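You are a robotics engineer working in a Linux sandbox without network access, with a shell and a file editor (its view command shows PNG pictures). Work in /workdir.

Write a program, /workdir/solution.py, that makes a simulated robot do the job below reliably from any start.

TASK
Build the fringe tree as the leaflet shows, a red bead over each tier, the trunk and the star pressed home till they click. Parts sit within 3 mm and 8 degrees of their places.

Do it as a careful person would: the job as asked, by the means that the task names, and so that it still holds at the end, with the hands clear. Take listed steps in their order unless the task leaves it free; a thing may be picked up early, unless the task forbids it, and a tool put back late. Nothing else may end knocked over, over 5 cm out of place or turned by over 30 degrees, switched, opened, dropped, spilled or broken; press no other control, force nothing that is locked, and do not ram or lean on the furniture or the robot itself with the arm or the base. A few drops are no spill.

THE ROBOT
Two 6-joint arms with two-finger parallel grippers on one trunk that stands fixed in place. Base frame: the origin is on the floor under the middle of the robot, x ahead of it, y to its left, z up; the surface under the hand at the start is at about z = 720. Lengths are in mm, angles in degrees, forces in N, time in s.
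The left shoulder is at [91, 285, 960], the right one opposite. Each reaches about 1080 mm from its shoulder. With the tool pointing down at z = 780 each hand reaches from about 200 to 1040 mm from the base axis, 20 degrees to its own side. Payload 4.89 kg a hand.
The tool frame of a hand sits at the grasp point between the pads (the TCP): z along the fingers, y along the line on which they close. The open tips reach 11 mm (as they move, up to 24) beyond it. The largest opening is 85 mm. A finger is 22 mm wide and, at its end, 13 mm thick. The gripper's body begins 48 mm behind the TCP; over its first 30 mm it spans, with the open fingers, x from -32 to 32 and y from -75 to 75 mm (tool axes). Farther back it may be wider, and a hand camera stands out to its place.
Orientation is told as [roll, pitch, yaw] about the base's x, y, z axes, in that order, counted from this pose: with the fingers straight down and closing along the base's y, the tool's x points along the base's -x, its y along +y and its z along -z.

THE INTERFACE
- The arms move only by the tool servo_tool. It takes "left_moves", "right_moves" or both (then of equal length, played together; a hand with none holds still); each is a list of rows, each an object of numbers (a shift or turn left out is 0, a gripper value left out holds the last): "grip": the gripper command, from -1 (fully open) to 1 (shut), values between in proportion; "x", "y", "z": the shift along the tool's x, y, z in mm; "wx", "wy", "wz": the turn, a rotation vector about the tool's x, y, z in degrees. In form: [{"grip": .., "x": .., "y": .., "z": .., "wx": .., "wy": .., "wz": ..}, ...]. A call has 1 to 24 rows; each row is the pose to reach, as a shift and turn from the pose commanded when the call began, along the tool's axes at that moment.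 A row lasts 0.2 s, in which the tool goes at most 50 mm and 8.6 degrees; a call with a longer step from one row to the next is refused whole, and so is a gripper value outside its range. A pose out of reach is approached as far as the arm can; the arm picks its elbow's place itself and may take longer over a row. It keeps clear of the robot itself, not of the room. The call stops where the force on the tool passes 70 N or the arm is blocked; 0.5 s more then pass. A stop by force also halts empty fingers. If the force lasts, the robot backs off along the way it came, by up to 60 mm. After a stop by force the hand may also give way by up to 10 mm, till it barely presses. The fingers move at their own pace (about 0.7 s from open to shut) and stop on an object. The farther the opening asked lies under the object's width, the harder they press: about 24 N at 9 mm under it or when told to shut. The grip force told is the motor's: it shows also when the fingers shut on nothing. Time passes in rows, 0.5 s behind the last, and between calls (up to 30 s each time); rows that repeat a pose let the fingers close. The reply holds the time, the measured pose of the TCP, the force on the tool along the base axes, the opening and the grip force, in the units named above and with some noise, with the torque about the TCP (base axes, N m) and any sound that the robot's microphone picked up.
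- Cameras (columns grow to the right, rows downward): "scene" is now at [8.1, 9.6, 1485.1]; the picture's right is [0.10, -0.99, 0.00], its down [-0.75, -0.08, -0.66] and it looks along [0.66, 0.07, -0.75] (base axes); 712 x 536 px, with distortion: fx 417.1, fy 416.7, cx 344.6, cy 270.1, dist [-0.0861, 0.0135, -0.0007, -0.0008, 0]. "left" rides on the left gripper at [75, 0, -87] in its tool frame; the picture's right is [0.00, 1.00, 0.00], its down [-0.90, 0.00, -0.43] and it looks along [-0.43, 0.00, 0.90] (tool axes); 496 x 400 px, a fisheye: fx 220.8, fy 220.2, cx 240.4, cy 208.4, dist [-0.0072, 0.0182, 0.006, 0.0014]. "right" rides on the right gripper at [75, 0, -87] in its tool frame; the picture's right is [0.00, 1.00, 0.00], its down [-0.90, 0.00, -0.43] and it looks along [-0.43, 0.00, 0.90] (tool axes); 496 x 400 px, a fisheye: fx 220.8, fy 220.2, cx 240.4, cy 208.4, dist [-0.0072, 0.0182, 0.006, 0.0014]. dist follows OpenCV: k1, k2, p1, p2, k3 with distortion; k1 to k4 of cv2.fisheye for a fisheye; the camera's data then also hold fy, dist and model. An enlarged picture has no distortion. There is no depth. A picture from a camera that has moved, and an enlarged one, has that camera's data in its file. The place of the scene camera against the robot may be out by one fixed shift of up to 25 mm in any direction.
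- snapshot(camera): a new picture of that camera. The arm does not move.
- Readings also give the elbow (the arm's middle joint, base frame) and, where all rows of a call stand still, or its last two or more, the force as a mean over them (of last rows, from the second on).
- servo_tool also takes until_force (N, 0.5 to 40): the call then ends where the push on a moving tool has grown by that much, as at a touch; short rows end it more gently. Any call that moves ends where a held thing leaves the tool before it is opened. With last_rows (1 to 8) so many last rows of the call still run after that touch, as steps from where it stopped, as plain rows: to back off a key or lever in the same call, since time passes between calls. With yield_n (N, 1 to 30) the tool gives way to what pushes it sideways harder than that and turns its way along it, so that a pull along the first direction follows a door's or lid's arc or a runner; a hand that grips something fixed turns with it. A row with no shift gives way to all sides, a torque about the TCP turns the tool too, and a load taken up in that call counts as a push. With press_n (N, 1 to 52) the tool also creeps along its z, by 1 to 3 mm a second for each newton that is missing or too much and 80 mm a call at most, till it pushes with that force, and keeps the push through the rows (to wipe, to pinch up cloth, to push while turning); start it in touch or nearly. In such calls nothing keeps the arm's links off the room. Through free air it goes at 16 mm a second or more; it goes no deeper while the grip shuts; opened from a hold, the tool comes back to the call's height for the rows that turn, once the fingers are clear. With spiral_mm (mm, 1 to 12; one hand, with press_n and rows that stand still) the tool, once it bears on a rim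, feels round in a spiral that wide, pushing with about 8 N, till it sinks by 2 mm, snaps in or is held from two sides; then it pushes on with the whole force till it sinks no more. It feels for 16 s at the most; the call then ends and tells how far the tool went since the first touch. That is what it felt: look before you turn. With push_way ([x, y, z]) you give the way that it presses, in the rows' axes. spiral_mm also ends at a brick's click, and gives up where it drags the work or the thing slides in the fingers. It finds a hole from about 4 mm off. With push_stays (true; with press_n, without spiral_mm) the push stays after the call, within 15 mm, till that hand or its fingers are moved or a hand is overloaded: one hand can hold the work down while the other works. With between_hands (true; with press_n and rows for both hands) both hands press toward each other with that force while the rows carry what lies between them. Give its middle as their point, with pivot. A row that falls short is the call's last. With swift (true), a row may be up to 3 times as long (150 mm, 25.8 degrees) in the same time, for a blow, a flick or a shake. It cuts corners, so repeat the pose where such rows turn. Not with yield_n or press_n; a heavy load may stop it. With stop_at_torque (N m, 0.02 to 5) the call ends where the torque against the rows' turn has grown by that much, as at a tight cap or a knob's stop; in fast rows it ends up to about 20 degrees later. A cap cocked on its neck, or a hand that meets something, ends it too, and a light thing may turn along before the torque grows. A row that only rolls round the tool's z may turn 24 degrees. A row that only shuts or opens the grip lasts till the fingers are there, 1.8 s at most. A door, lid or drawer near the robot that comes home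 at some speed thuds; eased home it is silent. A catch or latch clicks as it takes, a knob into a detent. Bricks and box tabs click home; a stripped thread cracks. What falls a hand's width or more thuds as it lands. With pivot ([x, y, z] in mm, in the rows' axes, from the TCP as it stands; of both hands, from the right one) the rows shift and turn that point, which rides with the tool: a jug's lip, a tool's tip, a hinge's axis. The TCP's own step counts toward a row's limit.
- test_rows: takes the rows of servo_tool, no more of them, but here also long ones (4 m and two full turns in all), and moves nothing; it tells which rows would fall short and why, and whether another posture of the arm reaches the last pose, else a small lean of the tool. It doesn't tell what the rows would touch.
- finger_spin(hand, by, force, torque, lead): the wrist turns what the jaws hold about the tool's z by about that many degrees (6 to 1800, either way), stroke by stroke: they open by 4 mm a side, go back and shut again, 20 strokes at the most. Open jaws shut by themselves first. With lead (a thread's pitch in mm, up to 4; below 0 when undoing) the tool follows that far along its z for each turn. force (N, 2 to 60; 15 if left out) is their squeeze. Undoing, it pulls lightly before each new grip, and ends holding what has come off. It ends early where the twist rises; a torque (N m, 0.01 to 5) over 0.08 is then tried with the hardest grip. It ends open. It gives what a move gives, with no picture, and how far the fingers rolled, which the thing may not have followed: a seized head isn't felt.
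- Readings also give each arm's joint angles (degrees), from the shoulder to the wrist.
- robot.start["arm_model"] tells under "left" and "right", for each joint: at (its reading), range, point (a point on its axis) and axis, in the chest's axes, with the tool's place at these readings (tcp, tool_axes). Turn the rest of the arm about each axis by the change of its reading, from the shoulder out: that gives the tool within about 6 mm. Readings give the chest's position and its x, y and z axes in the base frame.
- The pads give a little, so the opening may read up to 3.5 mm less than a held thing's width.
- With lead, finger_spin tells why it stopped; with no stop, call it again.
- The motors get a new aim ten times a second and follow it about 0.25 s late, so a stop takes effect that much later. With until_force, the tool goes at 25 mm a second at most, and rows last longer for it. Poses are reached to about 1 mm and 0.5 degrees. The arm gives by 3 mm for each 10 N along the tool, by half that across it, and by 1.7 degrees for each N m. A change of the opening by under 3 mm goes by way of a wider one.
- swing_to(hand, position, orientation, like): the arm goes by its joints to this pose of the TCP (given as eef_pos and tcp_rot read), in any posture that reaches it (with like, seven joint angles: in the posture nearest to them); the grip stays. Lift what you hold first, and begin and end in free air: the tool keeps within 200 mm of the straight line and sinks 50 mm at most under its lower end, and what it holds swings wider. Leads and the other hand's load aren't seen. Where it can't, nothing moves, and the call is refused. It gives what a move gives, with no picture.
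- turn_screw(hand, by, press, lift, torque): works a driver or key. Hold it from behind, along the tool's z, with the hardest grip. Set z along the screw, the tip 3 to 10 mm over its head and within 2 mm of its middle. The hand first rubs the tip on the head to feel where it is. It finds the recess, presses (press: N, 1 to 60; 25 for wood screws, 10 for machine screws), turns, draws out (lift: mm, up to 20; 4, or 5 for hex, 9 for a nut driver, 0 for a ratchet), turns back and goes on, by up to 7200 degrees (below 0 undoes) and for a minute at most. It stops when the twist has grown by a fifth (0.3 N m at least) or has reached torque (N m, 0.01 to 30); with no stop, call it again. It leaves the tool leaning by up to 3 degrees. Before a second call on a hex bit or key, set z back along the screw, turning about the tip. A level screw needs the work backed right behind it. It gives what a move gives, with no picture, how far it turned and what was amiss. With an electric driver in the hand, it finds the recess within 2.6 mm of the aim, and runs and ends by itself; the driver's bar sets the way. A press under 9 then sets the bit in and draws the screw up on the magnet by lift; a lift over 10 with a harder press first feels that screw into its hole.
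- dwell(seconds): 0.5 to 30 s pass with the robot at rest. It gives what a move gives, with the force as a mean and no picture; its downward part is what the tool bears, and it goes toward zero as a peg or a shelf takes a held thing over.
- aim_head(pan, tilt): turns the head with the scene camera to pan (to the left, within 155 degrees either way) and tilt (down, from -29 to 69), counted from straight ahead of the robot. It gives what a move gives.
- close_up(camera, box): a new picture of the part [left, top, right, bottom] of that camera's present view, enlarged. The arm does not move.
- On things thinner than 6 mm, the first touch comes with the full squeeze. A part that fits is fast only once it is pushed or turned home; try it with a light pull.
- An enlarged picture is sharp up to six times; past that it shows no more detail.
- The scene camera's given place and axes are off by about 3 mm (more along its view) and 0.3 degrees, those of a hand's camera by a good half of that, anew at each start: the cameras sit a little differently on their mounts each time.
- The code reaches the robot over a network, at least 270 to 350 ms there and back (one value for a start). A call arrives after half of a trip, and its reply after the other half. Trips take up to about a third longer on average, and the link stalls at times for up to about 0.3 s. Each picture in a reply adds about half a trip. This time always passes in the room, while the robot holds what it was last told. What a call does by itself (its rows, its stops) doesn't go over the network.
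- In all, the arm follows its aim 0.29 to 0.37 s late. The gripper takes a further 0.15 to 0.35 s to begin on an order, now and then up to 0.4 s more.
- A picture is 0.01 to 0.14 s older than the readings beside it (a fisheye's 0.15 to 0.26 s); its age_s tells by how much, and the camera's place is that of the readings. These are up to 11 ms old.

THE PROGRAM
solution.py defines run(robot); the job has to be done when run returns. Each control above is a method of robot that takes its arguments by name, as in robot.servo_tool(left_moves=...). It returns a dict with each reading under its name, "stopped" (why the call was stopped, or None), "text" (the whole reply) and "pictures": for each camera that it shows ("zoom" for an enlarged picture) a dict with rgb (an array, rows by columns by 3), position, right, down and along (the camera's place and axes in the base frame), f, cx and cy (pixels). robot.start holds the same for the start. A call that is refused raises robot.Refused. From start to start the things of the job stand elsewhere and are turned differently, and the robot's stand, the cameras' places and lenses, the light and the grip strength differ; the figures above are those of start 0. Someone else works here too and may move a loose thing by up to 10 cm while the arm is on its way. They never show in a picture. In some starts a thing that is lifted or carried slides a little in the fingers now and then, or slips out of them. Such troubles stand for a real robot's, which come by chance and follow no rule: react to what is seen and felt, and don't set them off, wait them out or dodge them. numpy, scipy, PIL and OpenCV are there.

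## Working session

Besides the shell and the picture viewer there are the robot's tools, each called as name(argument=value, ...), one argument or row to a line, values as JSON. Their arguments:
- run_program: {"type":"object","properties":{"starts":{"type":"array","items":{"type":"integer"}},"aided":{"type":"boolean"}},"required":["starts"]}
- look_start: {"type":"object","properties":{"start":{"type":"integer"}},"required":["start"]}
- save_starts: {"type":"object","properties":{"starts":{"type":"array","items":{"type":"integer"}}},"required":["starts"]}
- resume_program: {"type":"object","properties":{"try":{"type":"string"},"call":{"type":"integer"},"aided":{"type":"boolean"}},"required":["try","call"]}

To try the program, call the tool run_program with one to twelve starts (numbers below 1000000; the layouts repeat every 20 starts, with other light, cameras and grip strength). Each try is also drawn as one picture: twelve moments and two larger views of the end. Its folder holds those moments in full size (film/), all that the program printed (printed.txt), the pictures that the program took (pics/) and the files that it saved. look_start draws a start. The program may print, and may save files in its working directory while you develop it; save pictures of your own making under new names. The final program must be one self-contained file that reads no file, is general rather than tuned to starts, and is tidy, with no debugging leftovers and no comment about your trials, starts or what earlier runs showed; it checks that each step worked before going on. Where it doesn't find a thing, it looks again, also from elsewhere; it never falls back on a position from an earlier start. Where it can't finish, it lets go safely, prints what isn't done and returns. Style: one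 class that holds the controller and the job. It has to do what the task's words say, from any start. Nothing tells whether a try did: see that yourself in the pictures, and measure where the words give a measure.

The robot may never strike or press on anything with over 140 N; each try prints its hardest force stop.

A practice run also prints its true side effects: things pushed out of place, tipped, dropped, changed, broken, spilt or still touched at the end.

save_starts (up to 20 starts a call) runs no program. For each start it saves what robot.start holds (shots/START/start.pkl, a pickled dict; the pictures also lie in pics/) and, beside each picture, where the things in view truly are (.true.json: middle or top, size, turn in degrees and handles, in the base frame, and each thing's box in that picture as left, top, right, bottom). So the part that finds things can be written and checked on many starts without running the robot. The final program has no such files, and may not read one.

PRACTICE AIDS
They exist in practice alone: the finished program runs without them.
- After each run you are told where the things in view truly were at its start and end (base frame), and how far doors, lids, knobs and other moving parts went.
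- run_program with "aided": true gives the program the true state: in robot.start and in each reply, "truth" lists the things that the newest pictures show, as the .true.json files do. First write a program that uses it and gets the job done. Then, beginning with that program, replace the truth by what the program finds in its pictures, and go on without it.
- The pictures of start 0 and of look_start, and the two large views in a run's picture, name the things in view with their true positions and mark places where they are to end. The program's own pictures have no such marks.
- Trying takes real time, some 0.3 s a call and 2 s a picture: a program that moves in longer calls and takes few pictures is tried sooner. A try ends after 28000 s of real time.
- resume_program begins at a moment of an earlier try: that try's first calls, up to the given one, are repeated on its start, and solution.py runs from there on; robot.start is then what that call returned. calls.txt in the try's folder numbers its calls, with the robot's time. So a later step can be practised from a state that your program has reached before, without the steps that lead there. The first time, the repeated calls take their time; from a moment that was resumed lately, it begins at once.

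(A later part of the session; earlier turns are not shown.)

```bash
cd /workdir && ls && wc -l core.py dev.py solution.py && awk 'length>120' core.py | wc -l && python -m pyflakes core.py; sed -n 1,330p core.py
```

```text
an.py
base.py
core.py
core_v1.py
core_v2.py
core_v3.py
core_v4.py
core_v5.py
dev.py
drop.py
e1.py
e2.py
ed.py
exp.py
fits.py
lg.sh
mont.py
pics
runs
seg.py
shots
solution.py
start0
stats.py
t12.py
t2.py
t3.py
t4.py
t5.py
t6.py
t_b.py
t_h.py
t_mc.py
t_mc2.py
t_plan.py
t_rec.py
t_sits.py
t_st.py
t_survey.py
t_tr.py
t_v.py
tr.py
  1327 core.py
   153 dev.py
  1488 solution.py
  2968 total
0
"""Builds the fringe tree: trunk, five tiers with a bead over each, and the star.

The scene camera maps the table; a hand camera measures each part by fitting its
outline, on the table and again in the fingers. Parts are held with the hand
leaning, so that the trunk passes in front of the gripper while a part is led
all the way down to its seat.
"""
import collections
import itertools

import cv2
import numpy as np
from scipy import ndimage
from scipy.spatial.transform import Rotation

HANDS = {'left': 1, 'right': -1}
UP = np.array([0., 0., 1.])
LEVEL = np.eye(3)
TOOL_DOWN = np.diag([-1., 1., -1.])
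CAMERA_PLACE = np.array([75., 0., -87.])
CAMERA_AXES = np.array([[0., 1., 0.], [-.9026, 0., -.4304], [-.4304, 0., .9026]])
SHUT = 0.
ATTEMPTS = 7
TALLEST = 270
GRID = (10, 10, 30)

# The kit, in mm. A part's origin is the lower end of its bore or foot.
TIERS = {'largest tier': (66., 48.), 'large tier': (57., 44.), 'medium tier': (48., 40.),
         'small tier': (39., 36.), 'smallest tier': (30., 33.)}
HUB, BEAD = 12., 15.
STAND_TOP, HOLDER_TOP = 46., 30.
FOOT, COLLAR_TOP, SHOULDER, TRUNK = 24., 64., 201.5, 212.
ORDER = ['trunk', *itertools.chain(*((tier, 'bead') for tier in TIERS)), 'star']

# Colours as log(red / green), log(blue / green) against the table's grey.
COLOURS = {'red': (1.1, -.15), 'tan': (.25, -.35), 'green': (-.35, -.45), 'brown': (.45, -.45),
           'yellow': (.25, -1.2), 'plaster': (.04, -.08)}

# The hand as spheres (x, y, z, radius) in tool axes, without its fingertips and with a margin at its sides.
HAND_MARGIN = 12
HAND_BODY = np.array(
    [(0, side * y, z, r) for side in (-1, 1)
     for y, z, r in ((42, -20, 14), (70, -38, 17), (72, -62, 17), (68, -86, 17), (20, -35, 20), (20, -70, 27))]
    + [(0, 0, z, 40) for z in (-110, -150, -190)]
    + [(-40, 0, -98, 21), (-40, 0, -122, 21), (84, 0, -104, 23), (55, 0, -116, 10)], float)


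def lathe(*profile):
    """Points on the rings (radius, z) of a convex turned body."""
    angle = np.linspace(0, 2 * np.pi, 60, endpoint=False)
    return np.vstack([np.column_stack([r * np.cos(angle), r * np.sin(angle), np.full(60, z)])
                      for r, z in profile])


def star_point(index):
    """The corners of one of the star's five points."""
    angle = np.radians(72 * index + np.array([-36, 0, 36, 0]))
    radius = np.array([13.3, 28, 13.3, 0])
    return np.array([(r * np.sin(a), y, 31 + r * np.cos(a)) for r, a in zip(radius, angle) for y in (-6, 6)])


# A shape is a list of convex pieces (points, colour, 1 for a solid or -1 for a hole).
SHAPES = {
    'stand': [(lathe((56.2, 0)), 'plaster', 1)],
    'bead': [(lathe((7, 0), (9.2, 2.6), (10.1, 5.8), (10.1, 9.2), (9.2, 12.4), (7, BEAD)), 'red', 1),
             (lathe((4.55, BEAD - 1.1)), 'red', -1)],
    'trunk': [(lathe((4, 0), (5, 1), (5, FOOT)), 'brown', 1), (lathe((9, FOOT), (9, COLLAR_TOP)), 'brown', 1)]
    + [(lathe((4, low), (4, high)), 'brown', 1) for low, high in ((COLLAR_TOP, 140), (140, SHOULDER))]
    + [(lathe((2.5, SHOULDER), (2.5, TRUNK - 1.4), (1.3, TRUNK)), 'brown', 1)],
    'star': [(star_point(i), 'yellow', 1) for i in range(5)] + [(lathe((8, 0), (8, 11.5), (5, 17)), 'yellow', 1)],
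    **{name: [(lathe((12.5, 2), (12.5, HUB - 1.4), (11.1, HUB)), 'tan', 1),
              (lathe((15, 0), (radius, HUB - height + 1)), 'green', 1)]
       for name, (radius, height) in TIERS.items()},
}
SHAPES['fallen bead'], SHAPES['fallen trunk'] = SHAPES['bead'], SHAPES['trunk']
SHAPES['fallen star'] = [(points[:, [1, 0, 2]], colour, sign) for points, colour, sign in SHAPES['star']]

# For each part: its width between the pads, which close along its y, the lean of the fingers against its z,
# and the x and z of the pads' lower corner.
GRASPS = {'bead': (20.5, 50, 0, 1.2), 'fallen bead': (20.5, 50, -5.5, -7.),
          'trunk': (8., 50, 0, COLLAR_TOP + 2.5), 'fallen trunk': (8., 75, .5, COLLAR_TOP + 4),
          'star': (12., 50, 0, 19.), 'fallen star': (53.3, 65, -3.5, 25.),
          **{name: (25., 50, 0, 3.2) for name in TIERS}}

# The patch of colour that gives a kind of thing away: its ranges of red, of blue and of radius, its height on the
# thing and how far it is in front of the axis, how far it may be off that point, and the half size of the thing.
Patch = collections.namedtuple('Patch', 'reds blues radii height front reach half')
PATCHES = {'stand': Patch((.25, .62), (-.8, -.1), (7, 26), -21, 57, 50, 120),
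           'tier': Patch((-2, -.14), (-2, -.14), (8, 75), -12, 0, 35, 95),
           'bead': Patch((.62, 3), (-.45, 2), (5.5, 13), 7.5, 0, 10, 30),
           'star': Patch((0, .45), (-3, -.75), (4.5, 22), 31, 0, 15, 55),
           'trunk': Patch((.25, .62), (-.8, -.1), (5.5, 14), 44, 0, 25, 175)}

# How a thing may rest: standing, lying flat, or propped up on something.
# Each way gives the shape, its tilt, the height of its origin over the table and the spacing of the turns to try.
STANDING = [('stand', 0, STAND_TOP, 360), ('bead', 0, 0, 360), ('star', 0, HOLDER_TOP, 24),
            ('trunk', 0, HOLDER_TOP - FOOT, 360), *((name, 0, TIERS[name][1] - HUB, 360) for name in TIERS)]
LYING = [('fallen bead', 90, 10.1, 24), ('fallen trunk', 92, 11, 5), ('fallen star', 92, 8, 12), ('star', 0, 0, 24)]
PROPPED = [('star', 4, HOLDER_TOP + 3, 12), ('star', 72, 13, 12),
           ('fallen star', 92, HOLDER_TOP + 8, 12), ('fallen star', 60, 8, 12),
           ('fallen trunk', 66, 4, 5), ('fallen trunk', 78, 5, 5), ('fallen trunk', 100, 38, 5),
           *((name, 20, TIERS[name][1] - HUB + 20, 45) for name in TIERS)]


def kind(name):
    return name.split()[-1]


def least_width(name):
    """The least opening at which the fingers may still hold a part."""
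    return (BEAD if name == 'fallen bead' else GRASPS[name][0]) - 4.5


def stack_top(parts):
    """The height on the trunk up to which some parts fill it."""
    return COLLAR_TOP + sum({'tier': HUB, 'bead': BEAD}.get(kind(name), 0) for name in parts)


def treetop(parts, low=0.):
    """The shape of the bare end of the trunk and of the last part on it, down to a height."""
    top = stack_top(parts)
    pieces = [SHAPES['trunk'][-1], (lathe((4, max(top - 1, low)), (4, SHOULDER)), 'brown', 1)]
    if top > max(low + 25, COLLAR_TOP):
        points, colour, _ = SHAPES[parts[-1]][0]
        pieces.append((points + UP * (top - points[:, 2].max()), colour, 1))
    return pieces


def unit(vector):
    return vector / np.linalg.norm(vector, axis=-1, keepdims=True)


def turned(vector):
    """The rotation matrix of a rotation vector in degrees."""
    return Rotation.from_rotvec(vector, degrees=True).as_matrix()


def turn_of(matrix):
    return Rotation.from_matrix(matrix).as_rotvec(degrees=True)


def leaning(azimuth, lean):
    """Tool axes with the fingers leaning toward the azimuth and the camera on top."""
    return turned(UP * azimuth) @ turned([0, -lean, 0]) @ np.diag([1., -1., -1.])


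def fingertip(opening):
    """How far the fingers reach beyond the tool's point at an opening."""
    return np.sqrt(57.15 ** 2 - (opening / 2 - 5.1) ** 2) - 32.9


def azimuth_of(axes):
    return np.degrees(np.arctan2(axes[0, 1], -axes[1, 1]))


class FringeTree:
    """The controller and the job."""

    def __init__(self, robot):
        self.robot = robot
        self.state = dict(robot.start)
        self.lenses = dict(robot.start['pictures'])
        self.arms = {hand: self.measure_arm(robot.start['arm_model'][hand]) for hand in HANDS}
        self.mount_error = {camera: np.zeros(6) for camera in self.lenses}
        self.grey = {camera: self.grey_of(view) for camera, view in self.lenses.items()}
        self.table = 720.
        self.things = []
        self.holder = []
        self.unknown = None
        self.room = None
        self.stand = None
        self.calibrated = False
        self.done = []
        self.attempts = 0
        self.grasps_tried = []
        self.hand = 'right'
        self.held = None
        self.source = None
        self.shifting = False
        self.clicked = False

    # ------------------------------------------------------------------ motion

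    def call(self, control, **arguments):
        reply = getattr(self.robot, control)(**arguments)
        self.state.update(reply)
        self.clicked |= 'snap' in reply['text'] or 'click' in reply['text']
        return reply

    def pose(self, hand=None):
        hand = hand or self.hand
        axes = Rotation.from_euler('xyz', self.state[hand + '_tcp_rot'], degrees=True).as_matrix() @ TOOL_DOWN
        return np.array(self.state[hand + '_eef_pos'], float), axes

    def opening(self):
        return self.state[self.hand + '_gripper_width']

    def rows_for(self, poses, opening=None):
        origin, axes = self.pose()
        rows = []
        for place, aim in poses:
            values = np.r_[axes.T @ (place - origin), turn_of(axes.T @ aim)]
            rows.append(dict(zip(('x', 'y', 'z', 'wx', 'wy', 'wz'), map(float, values))))
            if opening is not None:
                rows[-1]['grip'] = float(np.clip(1 - opening / 42.5, -1, 1))
        return rows

    def play(self, poses, opening=None, **options):
        """Runs through the poses, a row each; tells whether the arm was stopped on the way."""
        calls = int(np.ceil(len(poses) / 22))
        for indices in np.array_split(np.arange(len(poses)), calls):
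            rows = self.rows_for([poses[i] for i in indices], opening)
            stopped = self.call('servo_tool', **{self.hand + '_moves': rows}, **options)['stopped']
            if self.held and self.opening() < least_width(self.held[0]):
                name, self.held = self.held[0], None
                raise RuntimeError('the %s slipped out of the fingers' % name)
            if stopped:
                return True
        return False

    @staticmethod
    def line(start, end, speed):
        """Poses a row apart on the straight way between two poses."""
        turn = turn_of(start[1].T @ end[1])
        count = int(np.ceil(max(np.linalg.norm(end[0] - start[0]) * 5 / speed, np.linalg.norm(turn) / 7, 1e-3)))
        return [(start[0] + (end[0] - start[0]) * t, start[1] @ turned(turn * t))
                for t in np.arange(1, count + 1) / count]

    def move(self, place, axes=None, speed=120., opening=None, **options):
        """A straight move that comes to rest; tells whether it was stopped."""
        start = self.pose()
        poses = self.line(start, (place, start[1] if axes is None else axes), speed)
        return self.play(poses + poses[-1:], opening, **options)

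    def settle(self, place, axes, tolerance=.7):
        """Corrects what is left of the arm's error after a move."""
        for _ in range(3):
            now = self.pose()[0]
            if np.linalg.norm((place - now) * [1, 1, .5]) < tolerance:
                break
            self.move(now + (place - now) * .6, axes, 40)

    def set_opening(self, opening):
        self.play([self.pose()], opening)

    def swing(self, start, end, speed):
        """Poses that take the wrist round the shoulder without winding it past its stop."""
        arm = self.arms[self.hand]
        wrists = [place - axes[:, 2] * arm['hand'] - arm['base'] for place, axes in (start, end)]
        polar = np.array([(np.hypot(*wrist[:2]), np.arctan2(wrist[1], wrist[0])) for wrist in wrists])
        spin = self.winding(self.hand, *end) - self.winding(self.hand, *start)
        rest = turn_of(start[1].T @ turned(-UP * spin) @ end[1])

        def at(t):
            axes = turned(UP * spin * t) @ start[1] @ turned(rest * t)
            radius, angle = polar[0] + (polar[1] - polar[0]) * t
            place = arm['base'] + radius * np.array([np.cos(angle), np.sin(angle), 0]) + axes[:, 2] * arm['hand']
            place[2] = start[0][2] + (end[0][2] - start[0][2]) * t
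            return place, axes

        longest = np.linalg.norm(np.diff([at(t)[0] for t in np.linspace(0, 1, 11)], axis=0), axis=1).max() * 10
        count = int(np.ceil(max(longest * 5 / speed, np.hypot(spin, np.linalg.norm(rest)) / 7.5, 1e-3)))
        return [at(t) for t in np.arange(1, count + 1) / count]

    def above(self, pose, rise):
        """A pose lifted, and drawn in toward the shoulder as far as the arm's reach demands."""
        place = pose[0] + UP * rise
        inward = unit((self.arms[self.hand]['base'] - place) * [1, 1, 0])
        options = [place + inward * pull for pull in np.arange(0, rise + 1, 20)]
        return max(options, key=lambda option: min(.1, self.skeleton(self.hand, option, pose[1])[1])), pose[1]

    def route(self, place, axes, speed):
        """The lowest way up, over and down to a pose that keeps clear of everything."""
        start, end = self.pose(), (place, axes)

        def clear(poses, margin):
            return all(self.clearance(self.hand, *pose) > margin for pose in poses)

        def tops(pose):
            margin = min(25, self.clearance(self.hand, *pose)) - 4
            lifted = [(rise, self.above(pose, rise)) for rise in range(0, 450, 45)]
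            return [(rise, top, self.clearance(self.hand, *top)) for rise, top in lifted
                    if clear(self.line(pose, top, 200), margin)]

        pairs = sorted(itertools.product(tops(start), tops(end)), key=lambda pair: pair[0][0] + pair[1][0])
        for wanted in (28, 14):
            for (rise, first, gap), (_, last, other_gap) in pairs:
                if min(gap, other_gap) > wanted and clear(self.swing(first, last, 200), wanted - 3):
                    return (self.line(start, first, speed) * (rise > 0) + self.swing(first, last, speed)
                            + self.line(last, end, speed))
        raise RuntimeError('there is no free way for the %s arm' % self.hand)

    def travel(self, place, axes, opening=None):
        poses = self.route(place, axes, 130 if self.held else 210)
        if self.play(poses + poses[-1:], opening) or np.linalg.norm(self.pose()[0] - place) > 10:
            raise RuntimeError('the %s arm was stopped on its way' % self.hand)

    def park(self):
        """Takes the working arm up and aside, out of the scene camera's view of the table."""
        side = HANDS[self.hand]
        place = self.arms[self.hand]['base'] + [540, side * 150, 240]
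        if np.linalg.norm(self.pose()[0] - place) > 15:
            self.travel(place, leaning(180 + side * 100, 0))

    def use(self, hand):
        if hand != self.hand:
            self.park()
            self.hand = hand

    # ------------------------------------------------------------------ reach and clearance

    def measure_arm(self, model):
        point, axis = np.array(model['point']), np.array(model['axis'])
        along = point - np.outer((point - point[0]) @ axis[1], axis[1])
        wrist = point[6] + axis[6] * ((point[5] - point[6]) @ axis[6])
        return {'base': point[0] + self.state['chest position'],
                'upper': np.linalg.norm(along[3] - along[1]), 'fore': np.linalg.norm(along[4] - along[3]),
                'offset': abs((point[5] - point[0]) @ axis[1]), 'link': np.linalg.norm(wrist - point[5]),
                'hand': np.linalg.norm(wrist - model['tcp'])}

    def heading(self, hand, wrist):
        offset = min(1, self.arms[hand]['offset'] / np.hypot(*wrist[:2]))
        return np.arctan2(wrist[1], wrist[0]) + HANDS[hand] * np.arcsin(offset)

    def winding(self, hand, place, axes):
        """The tool's azimuth, counted within the one full turn that the wrist allows."""
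        arm = self.arms[hand]
        heading = np.degrees(self.heading(hand, place - axes[:, 2] * arm['hand'] - arm['base']))
        return heading + (azimuth_of(axes) - heading) % 360
python3.13: No module named pyflakes
```

```bash
cd /workdir && sed -n 330,700p core.py
```

```text
    def skeleton(self, hand, place, axes):
        """The hand and arm as spheres, and the ease of the posture: 1 at best, under 0 out of reach."""
        arm = self.arms[hand]
        wrist = place - axes[:, 2] * arm['hand']
        heading = self.heading(hand, wrist - arm['base'])
        across = np.array([-np.sin(heading), np.cos(heading), 0])
        link = unit(np.cross(axes[:, 2], across))
        middle = wrist - link * arm['link']
        outer = middle + across * HANDS[hand] * arm['offset']
        span = np.linalg.norm(outer - arm['base'])
        out = (outer - arm['base']) / span
        foot = np.clip((span ** 2 + arm['upper'] ** 2 - arm['fore'] ** 2) / (2 * span), -arm['upper'], arm['upper'])
        elbow = arm['base'] + out * foot + np.cross(out, across) * np.sqrt(arm['upper'] ** 2 - foot ** 2)
        inward = -across * HANDS[hand] * arm['offset']
        bones = [(wrist + axes[:, 2] * 40, wrist - axes[:, 2] * 20, 3), (wrist, middle - link * 20, 4),
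                 (middle, outer - inward * .15, 5), (outer, elbow, 10), (elbow + inward, arm['base'] + inward, 6)]
        spheres = [np.column_stack([place + HAND_BODY[:, :3] @ axes.T, HAND_BODY[:, 3]])]
        spheres += [np.column_stack([np.linspace(a, b, n), np.full(n, 45)]) for a, b, n in bones]
        wind = abs((azimuth_of(axes) - np.degrees(heading) + 180) % 360 - 180)
        ahead = (outer - arm['base']) @ np.cross(across, UP)
        ease = min(1, (arm['upper'] + arm['fore'] - 12 - span) / 60, (ahead - 130) / 120, (wind - 12) / 15)
        return np.vstack(spheres), ease

    def posts(self, things):
        """The tree and some loose parts as upright cylinders (x, y, radius, top)."""
        found = []
        if self.stand is not None:
            top = stack_top(self.done)
            rings = [(63, FOOT)] + [(9, TRUNK)] * bool(self.done) + [(28, SHOULDER + 59)] * ('star' in self.done)
            rings += [(67, min(top, COLLAR_TOP + 15)), (45, top)] * (top > COLLAR_TOP)
            found += [(*self.stand[:2], radius, self.on_trunk(height)[2]) for radius, height in rings]
        for thing in things:
            found += self.bulk(thing['name'], thing['place'], thing['axes'])
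        return found

    def holder_posts(self):
        return [(*place[:2], 43, self.table + HOLDER_TOP + 10) for place in self.holder]

    @staticmethod
    def bulk(name, place, axes):
        """A part as a few upright cylinders."""
        if name in TIERS:
            radius, height = TIERS[name]
            rings = [(radius, HUB - height * .7), (radius * .65, HUB - height * .45), (radius * .35 + 5, HUB)]
        else:
            rings = {'bead': [(11, BEAD)], 'star': [(28, 40), (10, 59)],
                     'trunk': [(9, z) for z in np.linspace(0, TRUNK, 13)]}[kind(name)]
        slant = np.hypot(*axes[2, :2])
        return [(*(place + axes[:, 2] * z)[:2], r, place[2] + axes[2, 2] * z + r * slant) for r, z in rings]

    def clearance(self, hand, place, axes, target=None):
        """The least gap in mm between the arm, with its load, and the table, the things and the other arm.

        With a target, the fingers are at work on it or on the tree, and don't count.
        """
        spheres, ease = self.skeleton(hand, place, axes)
        if ease < 0:
            return -100.
        spheres = spheres[:-6]
        if target is None:
            tips = [(0, y, 10, 18) for y in (-1, 1) * np.array(self.state[hand + '_gripper_width'] / 2)]
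            tips += self.load_spheres() if hand == self.hand else []
            tips = np.array(tips, float)
            spheres = np.vstack([np.column_stack([place + tips[:, :3] @ axes.T, tips[:, 3]]), spheres])
        body = [(0, 0, 140, 1700)] + [(*arm['base'][:2], 90, arm['base'][2]) for arm in self.arms.values()]
        others = [thing for thing in self.things if thing is not target]
        posts = np.array(body + self.holder_posts() + self.posts(others), float)
        aside = np.linalg.norm(spheres[:, None, :2] - posts[:, :2], axis=2) - posts[:, 2]
        gaps = np.hypot(aside.clip(0), (spheres[:, None, 2] - posts[:, 3]).clip(0)).min(axis=1)
        other = next(name for name in HANDS if name != hand)
        beside = self.skeleton(other, *self.pose(other))[0]
        apart = (np.linalg.norm(spheres[:, None, :3] - beside[:, :3], axis=2) - beside[:, 3]).min(axis=1) - 25
        gaps = np.minimum.reduce([gaps, apart, spheres[:, 2] - self.table + 10, self.gap_to_unknown(spheres)])
        return float((gaps - spheres[:, 3]).min())

    def load_spheres(self):
        if not self.held:
            return []
        name, place, axes = self.held
        if name in TIERS:
            radius, height = TIERS[name]
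            points = [(*point, 12) for point in lathe((radius - 10, HUB - height + 10))[::6]]
        else:
            points = {'bead': [(0, 0, 7, 12)], 'star': [(0, 0, 28, 30)],
                      'trunk': [(0, 0, z, 12) for z in np.linspace(5, TRUNK, 8)]}[kind(name)]
        return [(*(place + axes @ point[:3]), point[3]) for point in points]

    def gap_to_unknown(self, spheres):
        """The gap to whatever else may stand on the table; before the first look, that is all of the table."""
        if self.unknown is None:
            return (spheres[:, 2] - self.table - TALLEST).clip(0) + 15
        cells = (spheres[:, :3] - [0, -1000, self.table]) / GRID
        return ndimage.map_coordinates(self.unknown, cells.T, order=1, mode='nearest') + 8

    # ------------------------------------------------------------------ pictures

    @staticmethod
    def tones(view, blur=.7):
        """A picture as two log colour ratios and log brightness."""
        level = np.log(cv2.GaussianBlur(view['rgb'].astype(np.float32), (0, 0), blur) + 6)
        return np.dstack([level[..., 0] - level[..., 1], level[..., 2] - level[..., 1], level.mean(axis=2)])

    def grey_of(self, view):
        tones = self.tones(view)
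        height, width = tones.shape[:2]
        fisheye = view.get('model') == 'fisheye'
        rows = slice(height // 8, height // 2) if fisheye else slice(height // 2, height * 3 // 4)
        return np.r_[np.median(tones[rows, width // 4:width * 3 // 4, :2].reshape(-1, 2), axis=0), 0]

    def prepared(self, picture, camera):
        """A picture with its camera's pose corrected and its colours set against the table."""
        error = self.mount_error[camera]
        axes = np.array([picture['right'], picture['down'], picture['along']], float)
        shift = error[:3] if camera == 'scene' else axes.T @ error[:3]
        hand = (*self.pose(), self.opening())
        return dict(picture, place=picture['position'] + shift, axes=turned(error[3:]).T @ axes, hand=hand,
                    camera=camera, tones=(self.tones(picture) - self.grey[camera]).astype(np.float32), unlike={})

    def snapshot(self, camera):
        self.lenses[camera] = self.call('snapshot', camera=camera)['pictures'][camera]
        return self.prepared(self.lenses[camera], camera)

    def zoom(self, camera, point, half):
        """An enlarged picture of what lies within half mm of a point."""
        lens = self.lenses[camera]
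        if camera == 'scene':
            view = self.prepared(lens, camera)
        else:
            place, axes = self.pose(camera)
            view = dict(lens, place=place + axes @ CAMERA_PLACE, axes=CAMERA_AXES @ axes.T)
        height, width = lens['rgb'].shape[:2]
        middle = self.project(view, point[None])[0]
        size = np.clip(lens['f'] * np.arctan2(half, np.linalg.norm(point - view['place'])), height / 12, height * .3)
        size = np.array([size * width / height, size])
        middle = np.clip(middle, size, [width, height] - size)
        box = [int(value) for value in np.r_[middle - size, middle + size]]
        return self.prepared(self.call('close_up', camera=camera, box=box)['pictures']['zoom'], camera)

    @staticmethod
    def project(view, points):
        local = (points - view['place']) @ view['axes'].T
        flat = local[:, :2] / np.maximum(local[:, 2:], 1e-3)
        radius = np.linalg.norm(flat, axis=1, keepdims=True) + 1e-9
        if view.get('model') == 'fisheye':
            angle = np.arctan(radius)
            flat = flat * angle / radius * np.polyval([*view['dist'][::-1], 1], angle ** 2)
        elif view.get('dist') is not None:
            flat = flat * np.polyval([view['dist'][1], view['dist'][0], 1], radius ** 2)
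        return flat * [view['f'], view.get('fy', view['f'])] + [view['cx'], view['cy']]

    @staticmethod
    def ground(view, pixels, height):
        """Where the rays through some pixels meet a level plane."""
        lens = np.array([[view['f'], 0, view['cx']], [0, view.get('fy', view['f']), view['cy']], [0, 0, 1]])
        undo = cv2.fisheye.undistortPoints if view.get('model') == 'fisheye' else cv2.undistortPoints
        flat = undo(np.array(pixels, float).reshape(-1, 1, 2), lens, np.array(view.get('dist', [0.] * 4), float))
        rays = np.column_stack([flat[:, 0], np.ones(len(flat))]) @ view['axes']
        return view['place'] + rays * (height - view['place'][2]) / np.minimum(rays[:, 2:], -1e-3)

    # ------------------------------------------------------------------ fitting outlines

    @staticmethod
    def in_sight(view, points):
        """Which points a camera sees past the working hand."""
        place, axes, opening = view['hand']
        eye, rays = (view['place'] - place) @ axes, (points - view['place']) @ axes + 1e-9
        tip, half = fingertip(opening), opening / 2
        boxes = np.array([[(-12, half - 1, tip - 39), (12, half + 16, tip + 1)],
                          [(-20, half, -75), (20, half + 24, tip - 40)],
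                          [(-8, half, -75), (8, half + 55, tip - 55)], [(-30, -1, -150), (30, 40, -47)]])
        depths = (np.vstack([boxes, boxes * [1, -1, 1]])[:, :, None] - eye) / rays
        return (depths.min(axis=1).max(axis=2) > depths.max(axis=1).min(axis=2).clip(max=1)).all(axis=0)

    def outline(self, view, shape, place, axes, span=(-999, 999)):
        """Samples of a part's outline: points of the part, outward normals in the picture, colours."""
        pieces = []
        for points, colour, sign in shape:
            world = place + points @ axes.T
            depth = (world - view['place']) @ view['axes'][2]
            facing = (view['place'] - world[0]) @ axes[:, 2] > .3 * depth[0]
            if depth.min() > 12 and (sign > 0 or facing):
                pixels = self.project(view, world)
                order = cv2.convexHull(pixels.astype(np.float32), returnPoints=False).ravel()
                pieces.append((points[order], pixels[order], depth[order], colour, sign))
        samples = [(np.zeros((0, 3)), np.zeros((0, 2)), np.zeros(0, str))]
        for index, (points, pixels, depth, colour, sign) in enumerate(pieces):
            sides = np.roll(pixels, -1, axis=0) - pixels
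            lengths = np.linalg.norm(sides, axis=1) + 1e-9
            ends = np.cumsum(lengths)
            marks = np.linspace(0, ends[-1], int(np.clip(ends[-1] / 4, 16, 110)), endpoint=False)
            side = np.searchsorted(ends, marks, 'right')
            after = (side + 1) % len(points)
            share = 1 - (ends[side] - marks) / lengths[side]
            spots = pixels[side] + sides[side] * share[:, None]
            share = share * depth[side] / (share * depth[side] + (1 - share) * depth[after])
            on_part = points[side] + (points[after] - points[side]) * share[:, None]
            normals = sign * sides[side][:, ::-1] * [1, -1] / lengths[side, None]
            keep = (spots > 5).all(axis=1) & (spots < np.array(view['rgb'].shape[1::-1]) - 6).all(axis=1)
            keep &= (on_part[:, 2] >= span[0]) & (on_part[:, 2] <= span[1])
            keep &= self.in_sight(view, place + on_part @ axes.T)
            for other, (_, cover, _, shade, solid) in enumerate(pieces):
                if other != index and sign > 0 and solid > 0 and (shade == colour or other < index):
                    edges = np.roll(cover, -1, axis=0) - cover
                    to = (spots + normals * 1.5)[:, None] - cover
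                    keep &= (edges[:, 0] * to[..., 1] - edges[:, 1] * to[..., 0] < 0).any(axis=1)
            samples.append((on_part[keep], normals[keep], np.full(keep.sum(), colour)))
        return [np.concatenate(column) for column in zip(*samples)]

    @staticmethod
    def sample(image, pixels):
        pixels = pixels.astype(np.float32)
        return cv2.remap(image, pixels[..., 0], pixels[..., 1], cv2.INTER_LINEAR, borderMode=cv2.BORDER_REPLICATE)

    @staticmethod
    def unlike(tones, colour):
        """How far tones are from a colour, pale or deep: 0 if they match it, 1 if they are something else."""
        strength = np.hypot(*colour[:2])
        depth = np.clip(tones[..., :2] @ colour[:2] / (strength ** 2 + 1e-6), .75, 1.3)
        distance = np.linalg.norm(tones[..., :2] - depth[..., None] * colour[:2], axis=-1)
        if len(colour) > 2:
            distance = np.hypot(distance, max(.4 - .45 * strength, 0) * (tones[..., 2] - colour[2]))
        return np.minimum(distance / (.2 + .2 * strength), 1).astype(np.float32)

    def best_shift(self, view, spots, normals, colours, reach):
        """The shift in the picture, within reach pixels, that lays an outline best on its colours; and its score."""
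        step = max(1.5, reach / 45)
        line = np.arange(-int(reach / step), int(reach / step) + 1) * step
        shifts = np.stack(np.meshgrid(line, line), axis=-1).reshape(-1, 1, 2)
        score = -np.linalg.norm(shifts[:, 0], axis=1) / reach * .05
        for colour in set(colours):
            if colour not in view['unlike']:
                view['unlike'][colour] = self.unlike(view['tones'], np.array(COLOURS[colour]))
            chosen = np.flatnonzero(colours == colour)[::max(1, len(spots) // 120)]
            outside, inside = (self.sample(view['unlike'][colour], shifts + spots[chosen] + normals[chosen] * depth)
                               for depth in (step + 1, -step - 1))
            score += (outside - inside - .3 * inside).mean(axis=1) / len(set(colours))
        return shifts[score.argmax(), 0], score.max()

    def edges(self, view, spots, normals, colours, reach):
        """How far along each normal the part's edge lies, and whether there is one."""
        steps = np.arange(-reach - 4, reach + 4.1, .5)
        pixels = spots[:, None] + normals[:, None] * steps[:, None]
        tones = self.sample(view['tones'], pixels)
        foreign = np.zeros(tones.shape[:2], np.float32)
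        for colour in set(colours):
            chosen = colours == colour
            inner = tones[chosen][:, (steps > -5) & (steps < -1)].reshape(-1, 3)
            like = self.unlike(inner, np.array(COLOURS[colour])) < .8
            shade = np.median(inner[like], axis=0) if like.mean() > .15 else np.array(COLOURS[colour])
            foreign[chosen] = self.unlike(tones[chosen], shade)
        smooth = ndimage.uniform_filter1d(foreign, 5, axis=1)
        rise = smooth[:, 8:] - smooth[:, :-8]
        at = (rise[:, 4:-4] - .15 * np.abs(steps[8:-8]) / reach).argmax(axis=1) + 8
        rows = np.arange(len(spots))
        found = (rise[rows, at - 4] > .2) & (smooth[rows, at - 6] < .65)
        rgb = self.sample(view['rgb'].astype(np.float32), pixels)[rows[:, None], at[:, None] + np.arange(-6, 7)]
        slope = np.diff((rgb * (rgb[:, -1:] - rgb[:, :1])).sum(axis=2), axis=1).clip(0) ** 2 + 1e-9
        return steps[at] + (slope * np.arange(-2.75, 3, .5)).sum(axis=1) / slope.sum(axis=1), found

    def fit(self, view, shape, place, axes, slack, reach, span=(-999, 999)):
        """Fits a shape to its outline in a picture, starting within reach mm of it.

        The slack tells how far the part may be from the guess along and about its own axes.
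        Two more unknowns let the outlines of wood and of fringe look a little fat or lean.
        Returns the place, the axes and the share of the outline that was confirmed,
        less a penalty for a fringe that is too wide or too narrow.
        """
        slack = np.r_[slack, .12, 1.5]
        change = np.zeros(8)

        def posed(values):
            return place + axes @ values[:3], axes @ turned(values[3:6])

        def pixels(points, values):
            origin, frame = posed(values)
            return self.project(view, origin + points @ frame.T)

        for stage, width in enumerate((0, 10, 6, 4, 3, 3)):
            points, normals, colours = self.outline(view, shape, *posed(change), span)
            if len(points) < 8:
                return place, axes, 0.
            fringe = colours == 'green'
            scale = view['f'] / np.linalg.norm(place + axes @ points.mean(axis=0) - view['place'])
            spots = pixels(points, change)
            slopes = np.column_stack([((pixels(points, change + step) - spots) * normals).sum(axis=1) / .01
                                      for step in np.eye(8)[:6] * .01] + [scale * ~fringe, scale * fringe])
            spots = spots + normals * (slopes[:, 6:] @ change[6:])[:, None]
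            noise = np.hypot(.5, scale * np.where(fringe, 1., .1))
            if stage == 0:
                offsets = normals @ self.best_shift(view, spots, normals, colours, max(reach * scale, 3))[0]
                found = np.ones(len(points), bool)
                slopes[:, 3:] = 0
                noise = noise + 2
            else:
                offsets, found = self.edges(view, spots, normals, colours, width * np.clip(scale / 2, .4, 1))
            step = np.zeros(8)
            for spread in (width + 2, width / 2 + 1, 2, 1.5) if stage else (1e3,):
                weight = found / noise ** 2 / (1 + ((offsets - slopes @ step) / (spread * noise)) ** 2) ** 2
                weight = weight / max(1, len(points) / 20)
                step = np.linalg.solve(slopes.T @ (slopes * weight[:, None]) + np.diag(slack ** -2),
                                       slopes.T @ (weight * offsets) - change / slack ** 2)
            change = change + step
        near = found & (np.abs(offsets) < 2.5 * noise)
        share = np.mean([near[colours == colour].mean() for colour in set(colours)])
        return (*posed(change), float(share - .1 * max(change[7], -2.6 - change[7], 0)))

    # ------------------------------------------------------------------ the table

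    def bare_table(self, view):
        """The mask of the smooth grey surface."""
        tones = cv2.GaussianBlur(view['tones'], (0, 0), .7)
        centre = np.zeros(tones.shape[:2], np.uint8)
        corners = np.array([[x, y, self.table] for x, y in ((330, -300), (330, 300), (700, 300), (700, -300))])
        centre = cv2.fillConvexPoly(centre, self.project(view, corners).astype(np.int32), 1) > 0
        level = tones[..., 2] - np.median(tones[..., 2][centre])
        slope = np.hypot(cv2.Sobel(level, cv2.CV_32F, 1, 0), cv2.Sobel(level, cv2.CV_32F, 0, 1)) / 8
        smooth = (slope < .03) & (np.linalg.norm(tones[..., :2], axis=2) < .18) & (level < .5)
        labels = ndimage.label(ndimage.binary_opening(smooth, np.ones((3, 3))))[0]
        counts = np.bincount(labels[centre], minlength=2)
        counts[0] = 0
        return np.isin(labels, np.flatnonzero(counts > .1 * counts.max()))

    def covered(self, view, posts, margin):
        """The mask of what some upright cylinders hide."""
        mask = np.zeros(view['rgb'].shape[:2], np.uint8)
        for x, y, radius, top in posts:
            points = lathe((radius + margin, self.table), (radius + margin, top + margin / 2)) + [x, y, 0]
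            cv2.fillConvexPoly(mask, cv2.convexHull(self.project(view, points).astype(np.int32)), 1)
        return mask > 0

    def explained(self, view, sort):
        """The mask of the tree and of the known things of a kind; a hand camera tells a bead from the pot."""
        posts = self.posts([thing for thing in self.things if kind(thing['name']) == sort])
        if sort == 'bead' and view['camera'] != 'scene':
            posts = [post for post in posts if post[2] < 20]
        return self.covered(view, posts, 3)

    def patches(self, view, table, sort):
        """The pixels at the middle of unexplained patches of a kind's colour, those amid bare table first."""
        reds, blues, radii = PATCHES[sort][:3]
        red, blue = view['tones'][..., 0], view['tones'][..., 1]
        mask = (red > reds[0]) & (red < reds[1]) & (blue > blues[0]) & (blue < blues[1])
        bridge = cv2.getStructuringElement(cv2.MORPH_ELLIPSE, (25, 25) if sort == 'tier' else (3, 3))
        mask = cv2.morphologyEx((mask & ~self.explained(view, sort)).astype(np.uint8), cv2.MORPH_CLOSE, bridge)
        depth = ndimage.gaussian_filter(ndimage.distance_transform_edt(mask), .5)
        rows, columns = np.nonzero((depth == ndimage.maximum_filter(depth, 7)) & (depth > 1))
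        taken, found = [], []
        for radius, x, y in sorted(zip(depth[rows, columns], columns, rows), reverse=True):
            if any(np.hypot(x - u, y - v) < 1.5 * size + 4 for u, v, size in taken):
                continue
            taken.append((x, y, radius))
            point = self.ground(view, [(x, y)], self.table + 15)[0]
            pixel = np.linalg.norm(point - view['place']) / view['f']
            around = int(radius + 45 / pixel)
            window = table[:, max(x - around, 0):x + around]
            free = window[max(y - around, 0):y + around].mean() * window[y + 3:y + 2 * around].any()
            if radii[0] < radius * pixel < radii[1] and 150 < point[0] < 1080 and abs(point[1]) < 800 and free > .03:
                found.append((free, (x, y)))
        return [pixel for _, pixel in sorted(found, reverse=True)]

    def measure(self, view, thing, reach, span=(-999, 999)):
        """Fits a loose thing with the freedom that its way of resting leaves it; returns the confirmed share."""
        name, play = thing['name'], reach / 2 if thing['propped'] else .2
        spin = 15 if kind(name) == 'star' else .01
        if name.startswith('fallen'):
            slack = (play, 40, 40, 20, play, min(play, spin))
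        else:
            slack = (40, 40, 20 if name == 'stand' else play, play, play, spin)
        thing['place'], thing['axes'], share = self.fit(view, SHAPES[name], thing['place'], thing['axes'], slack,
                                                        reach, span)
```

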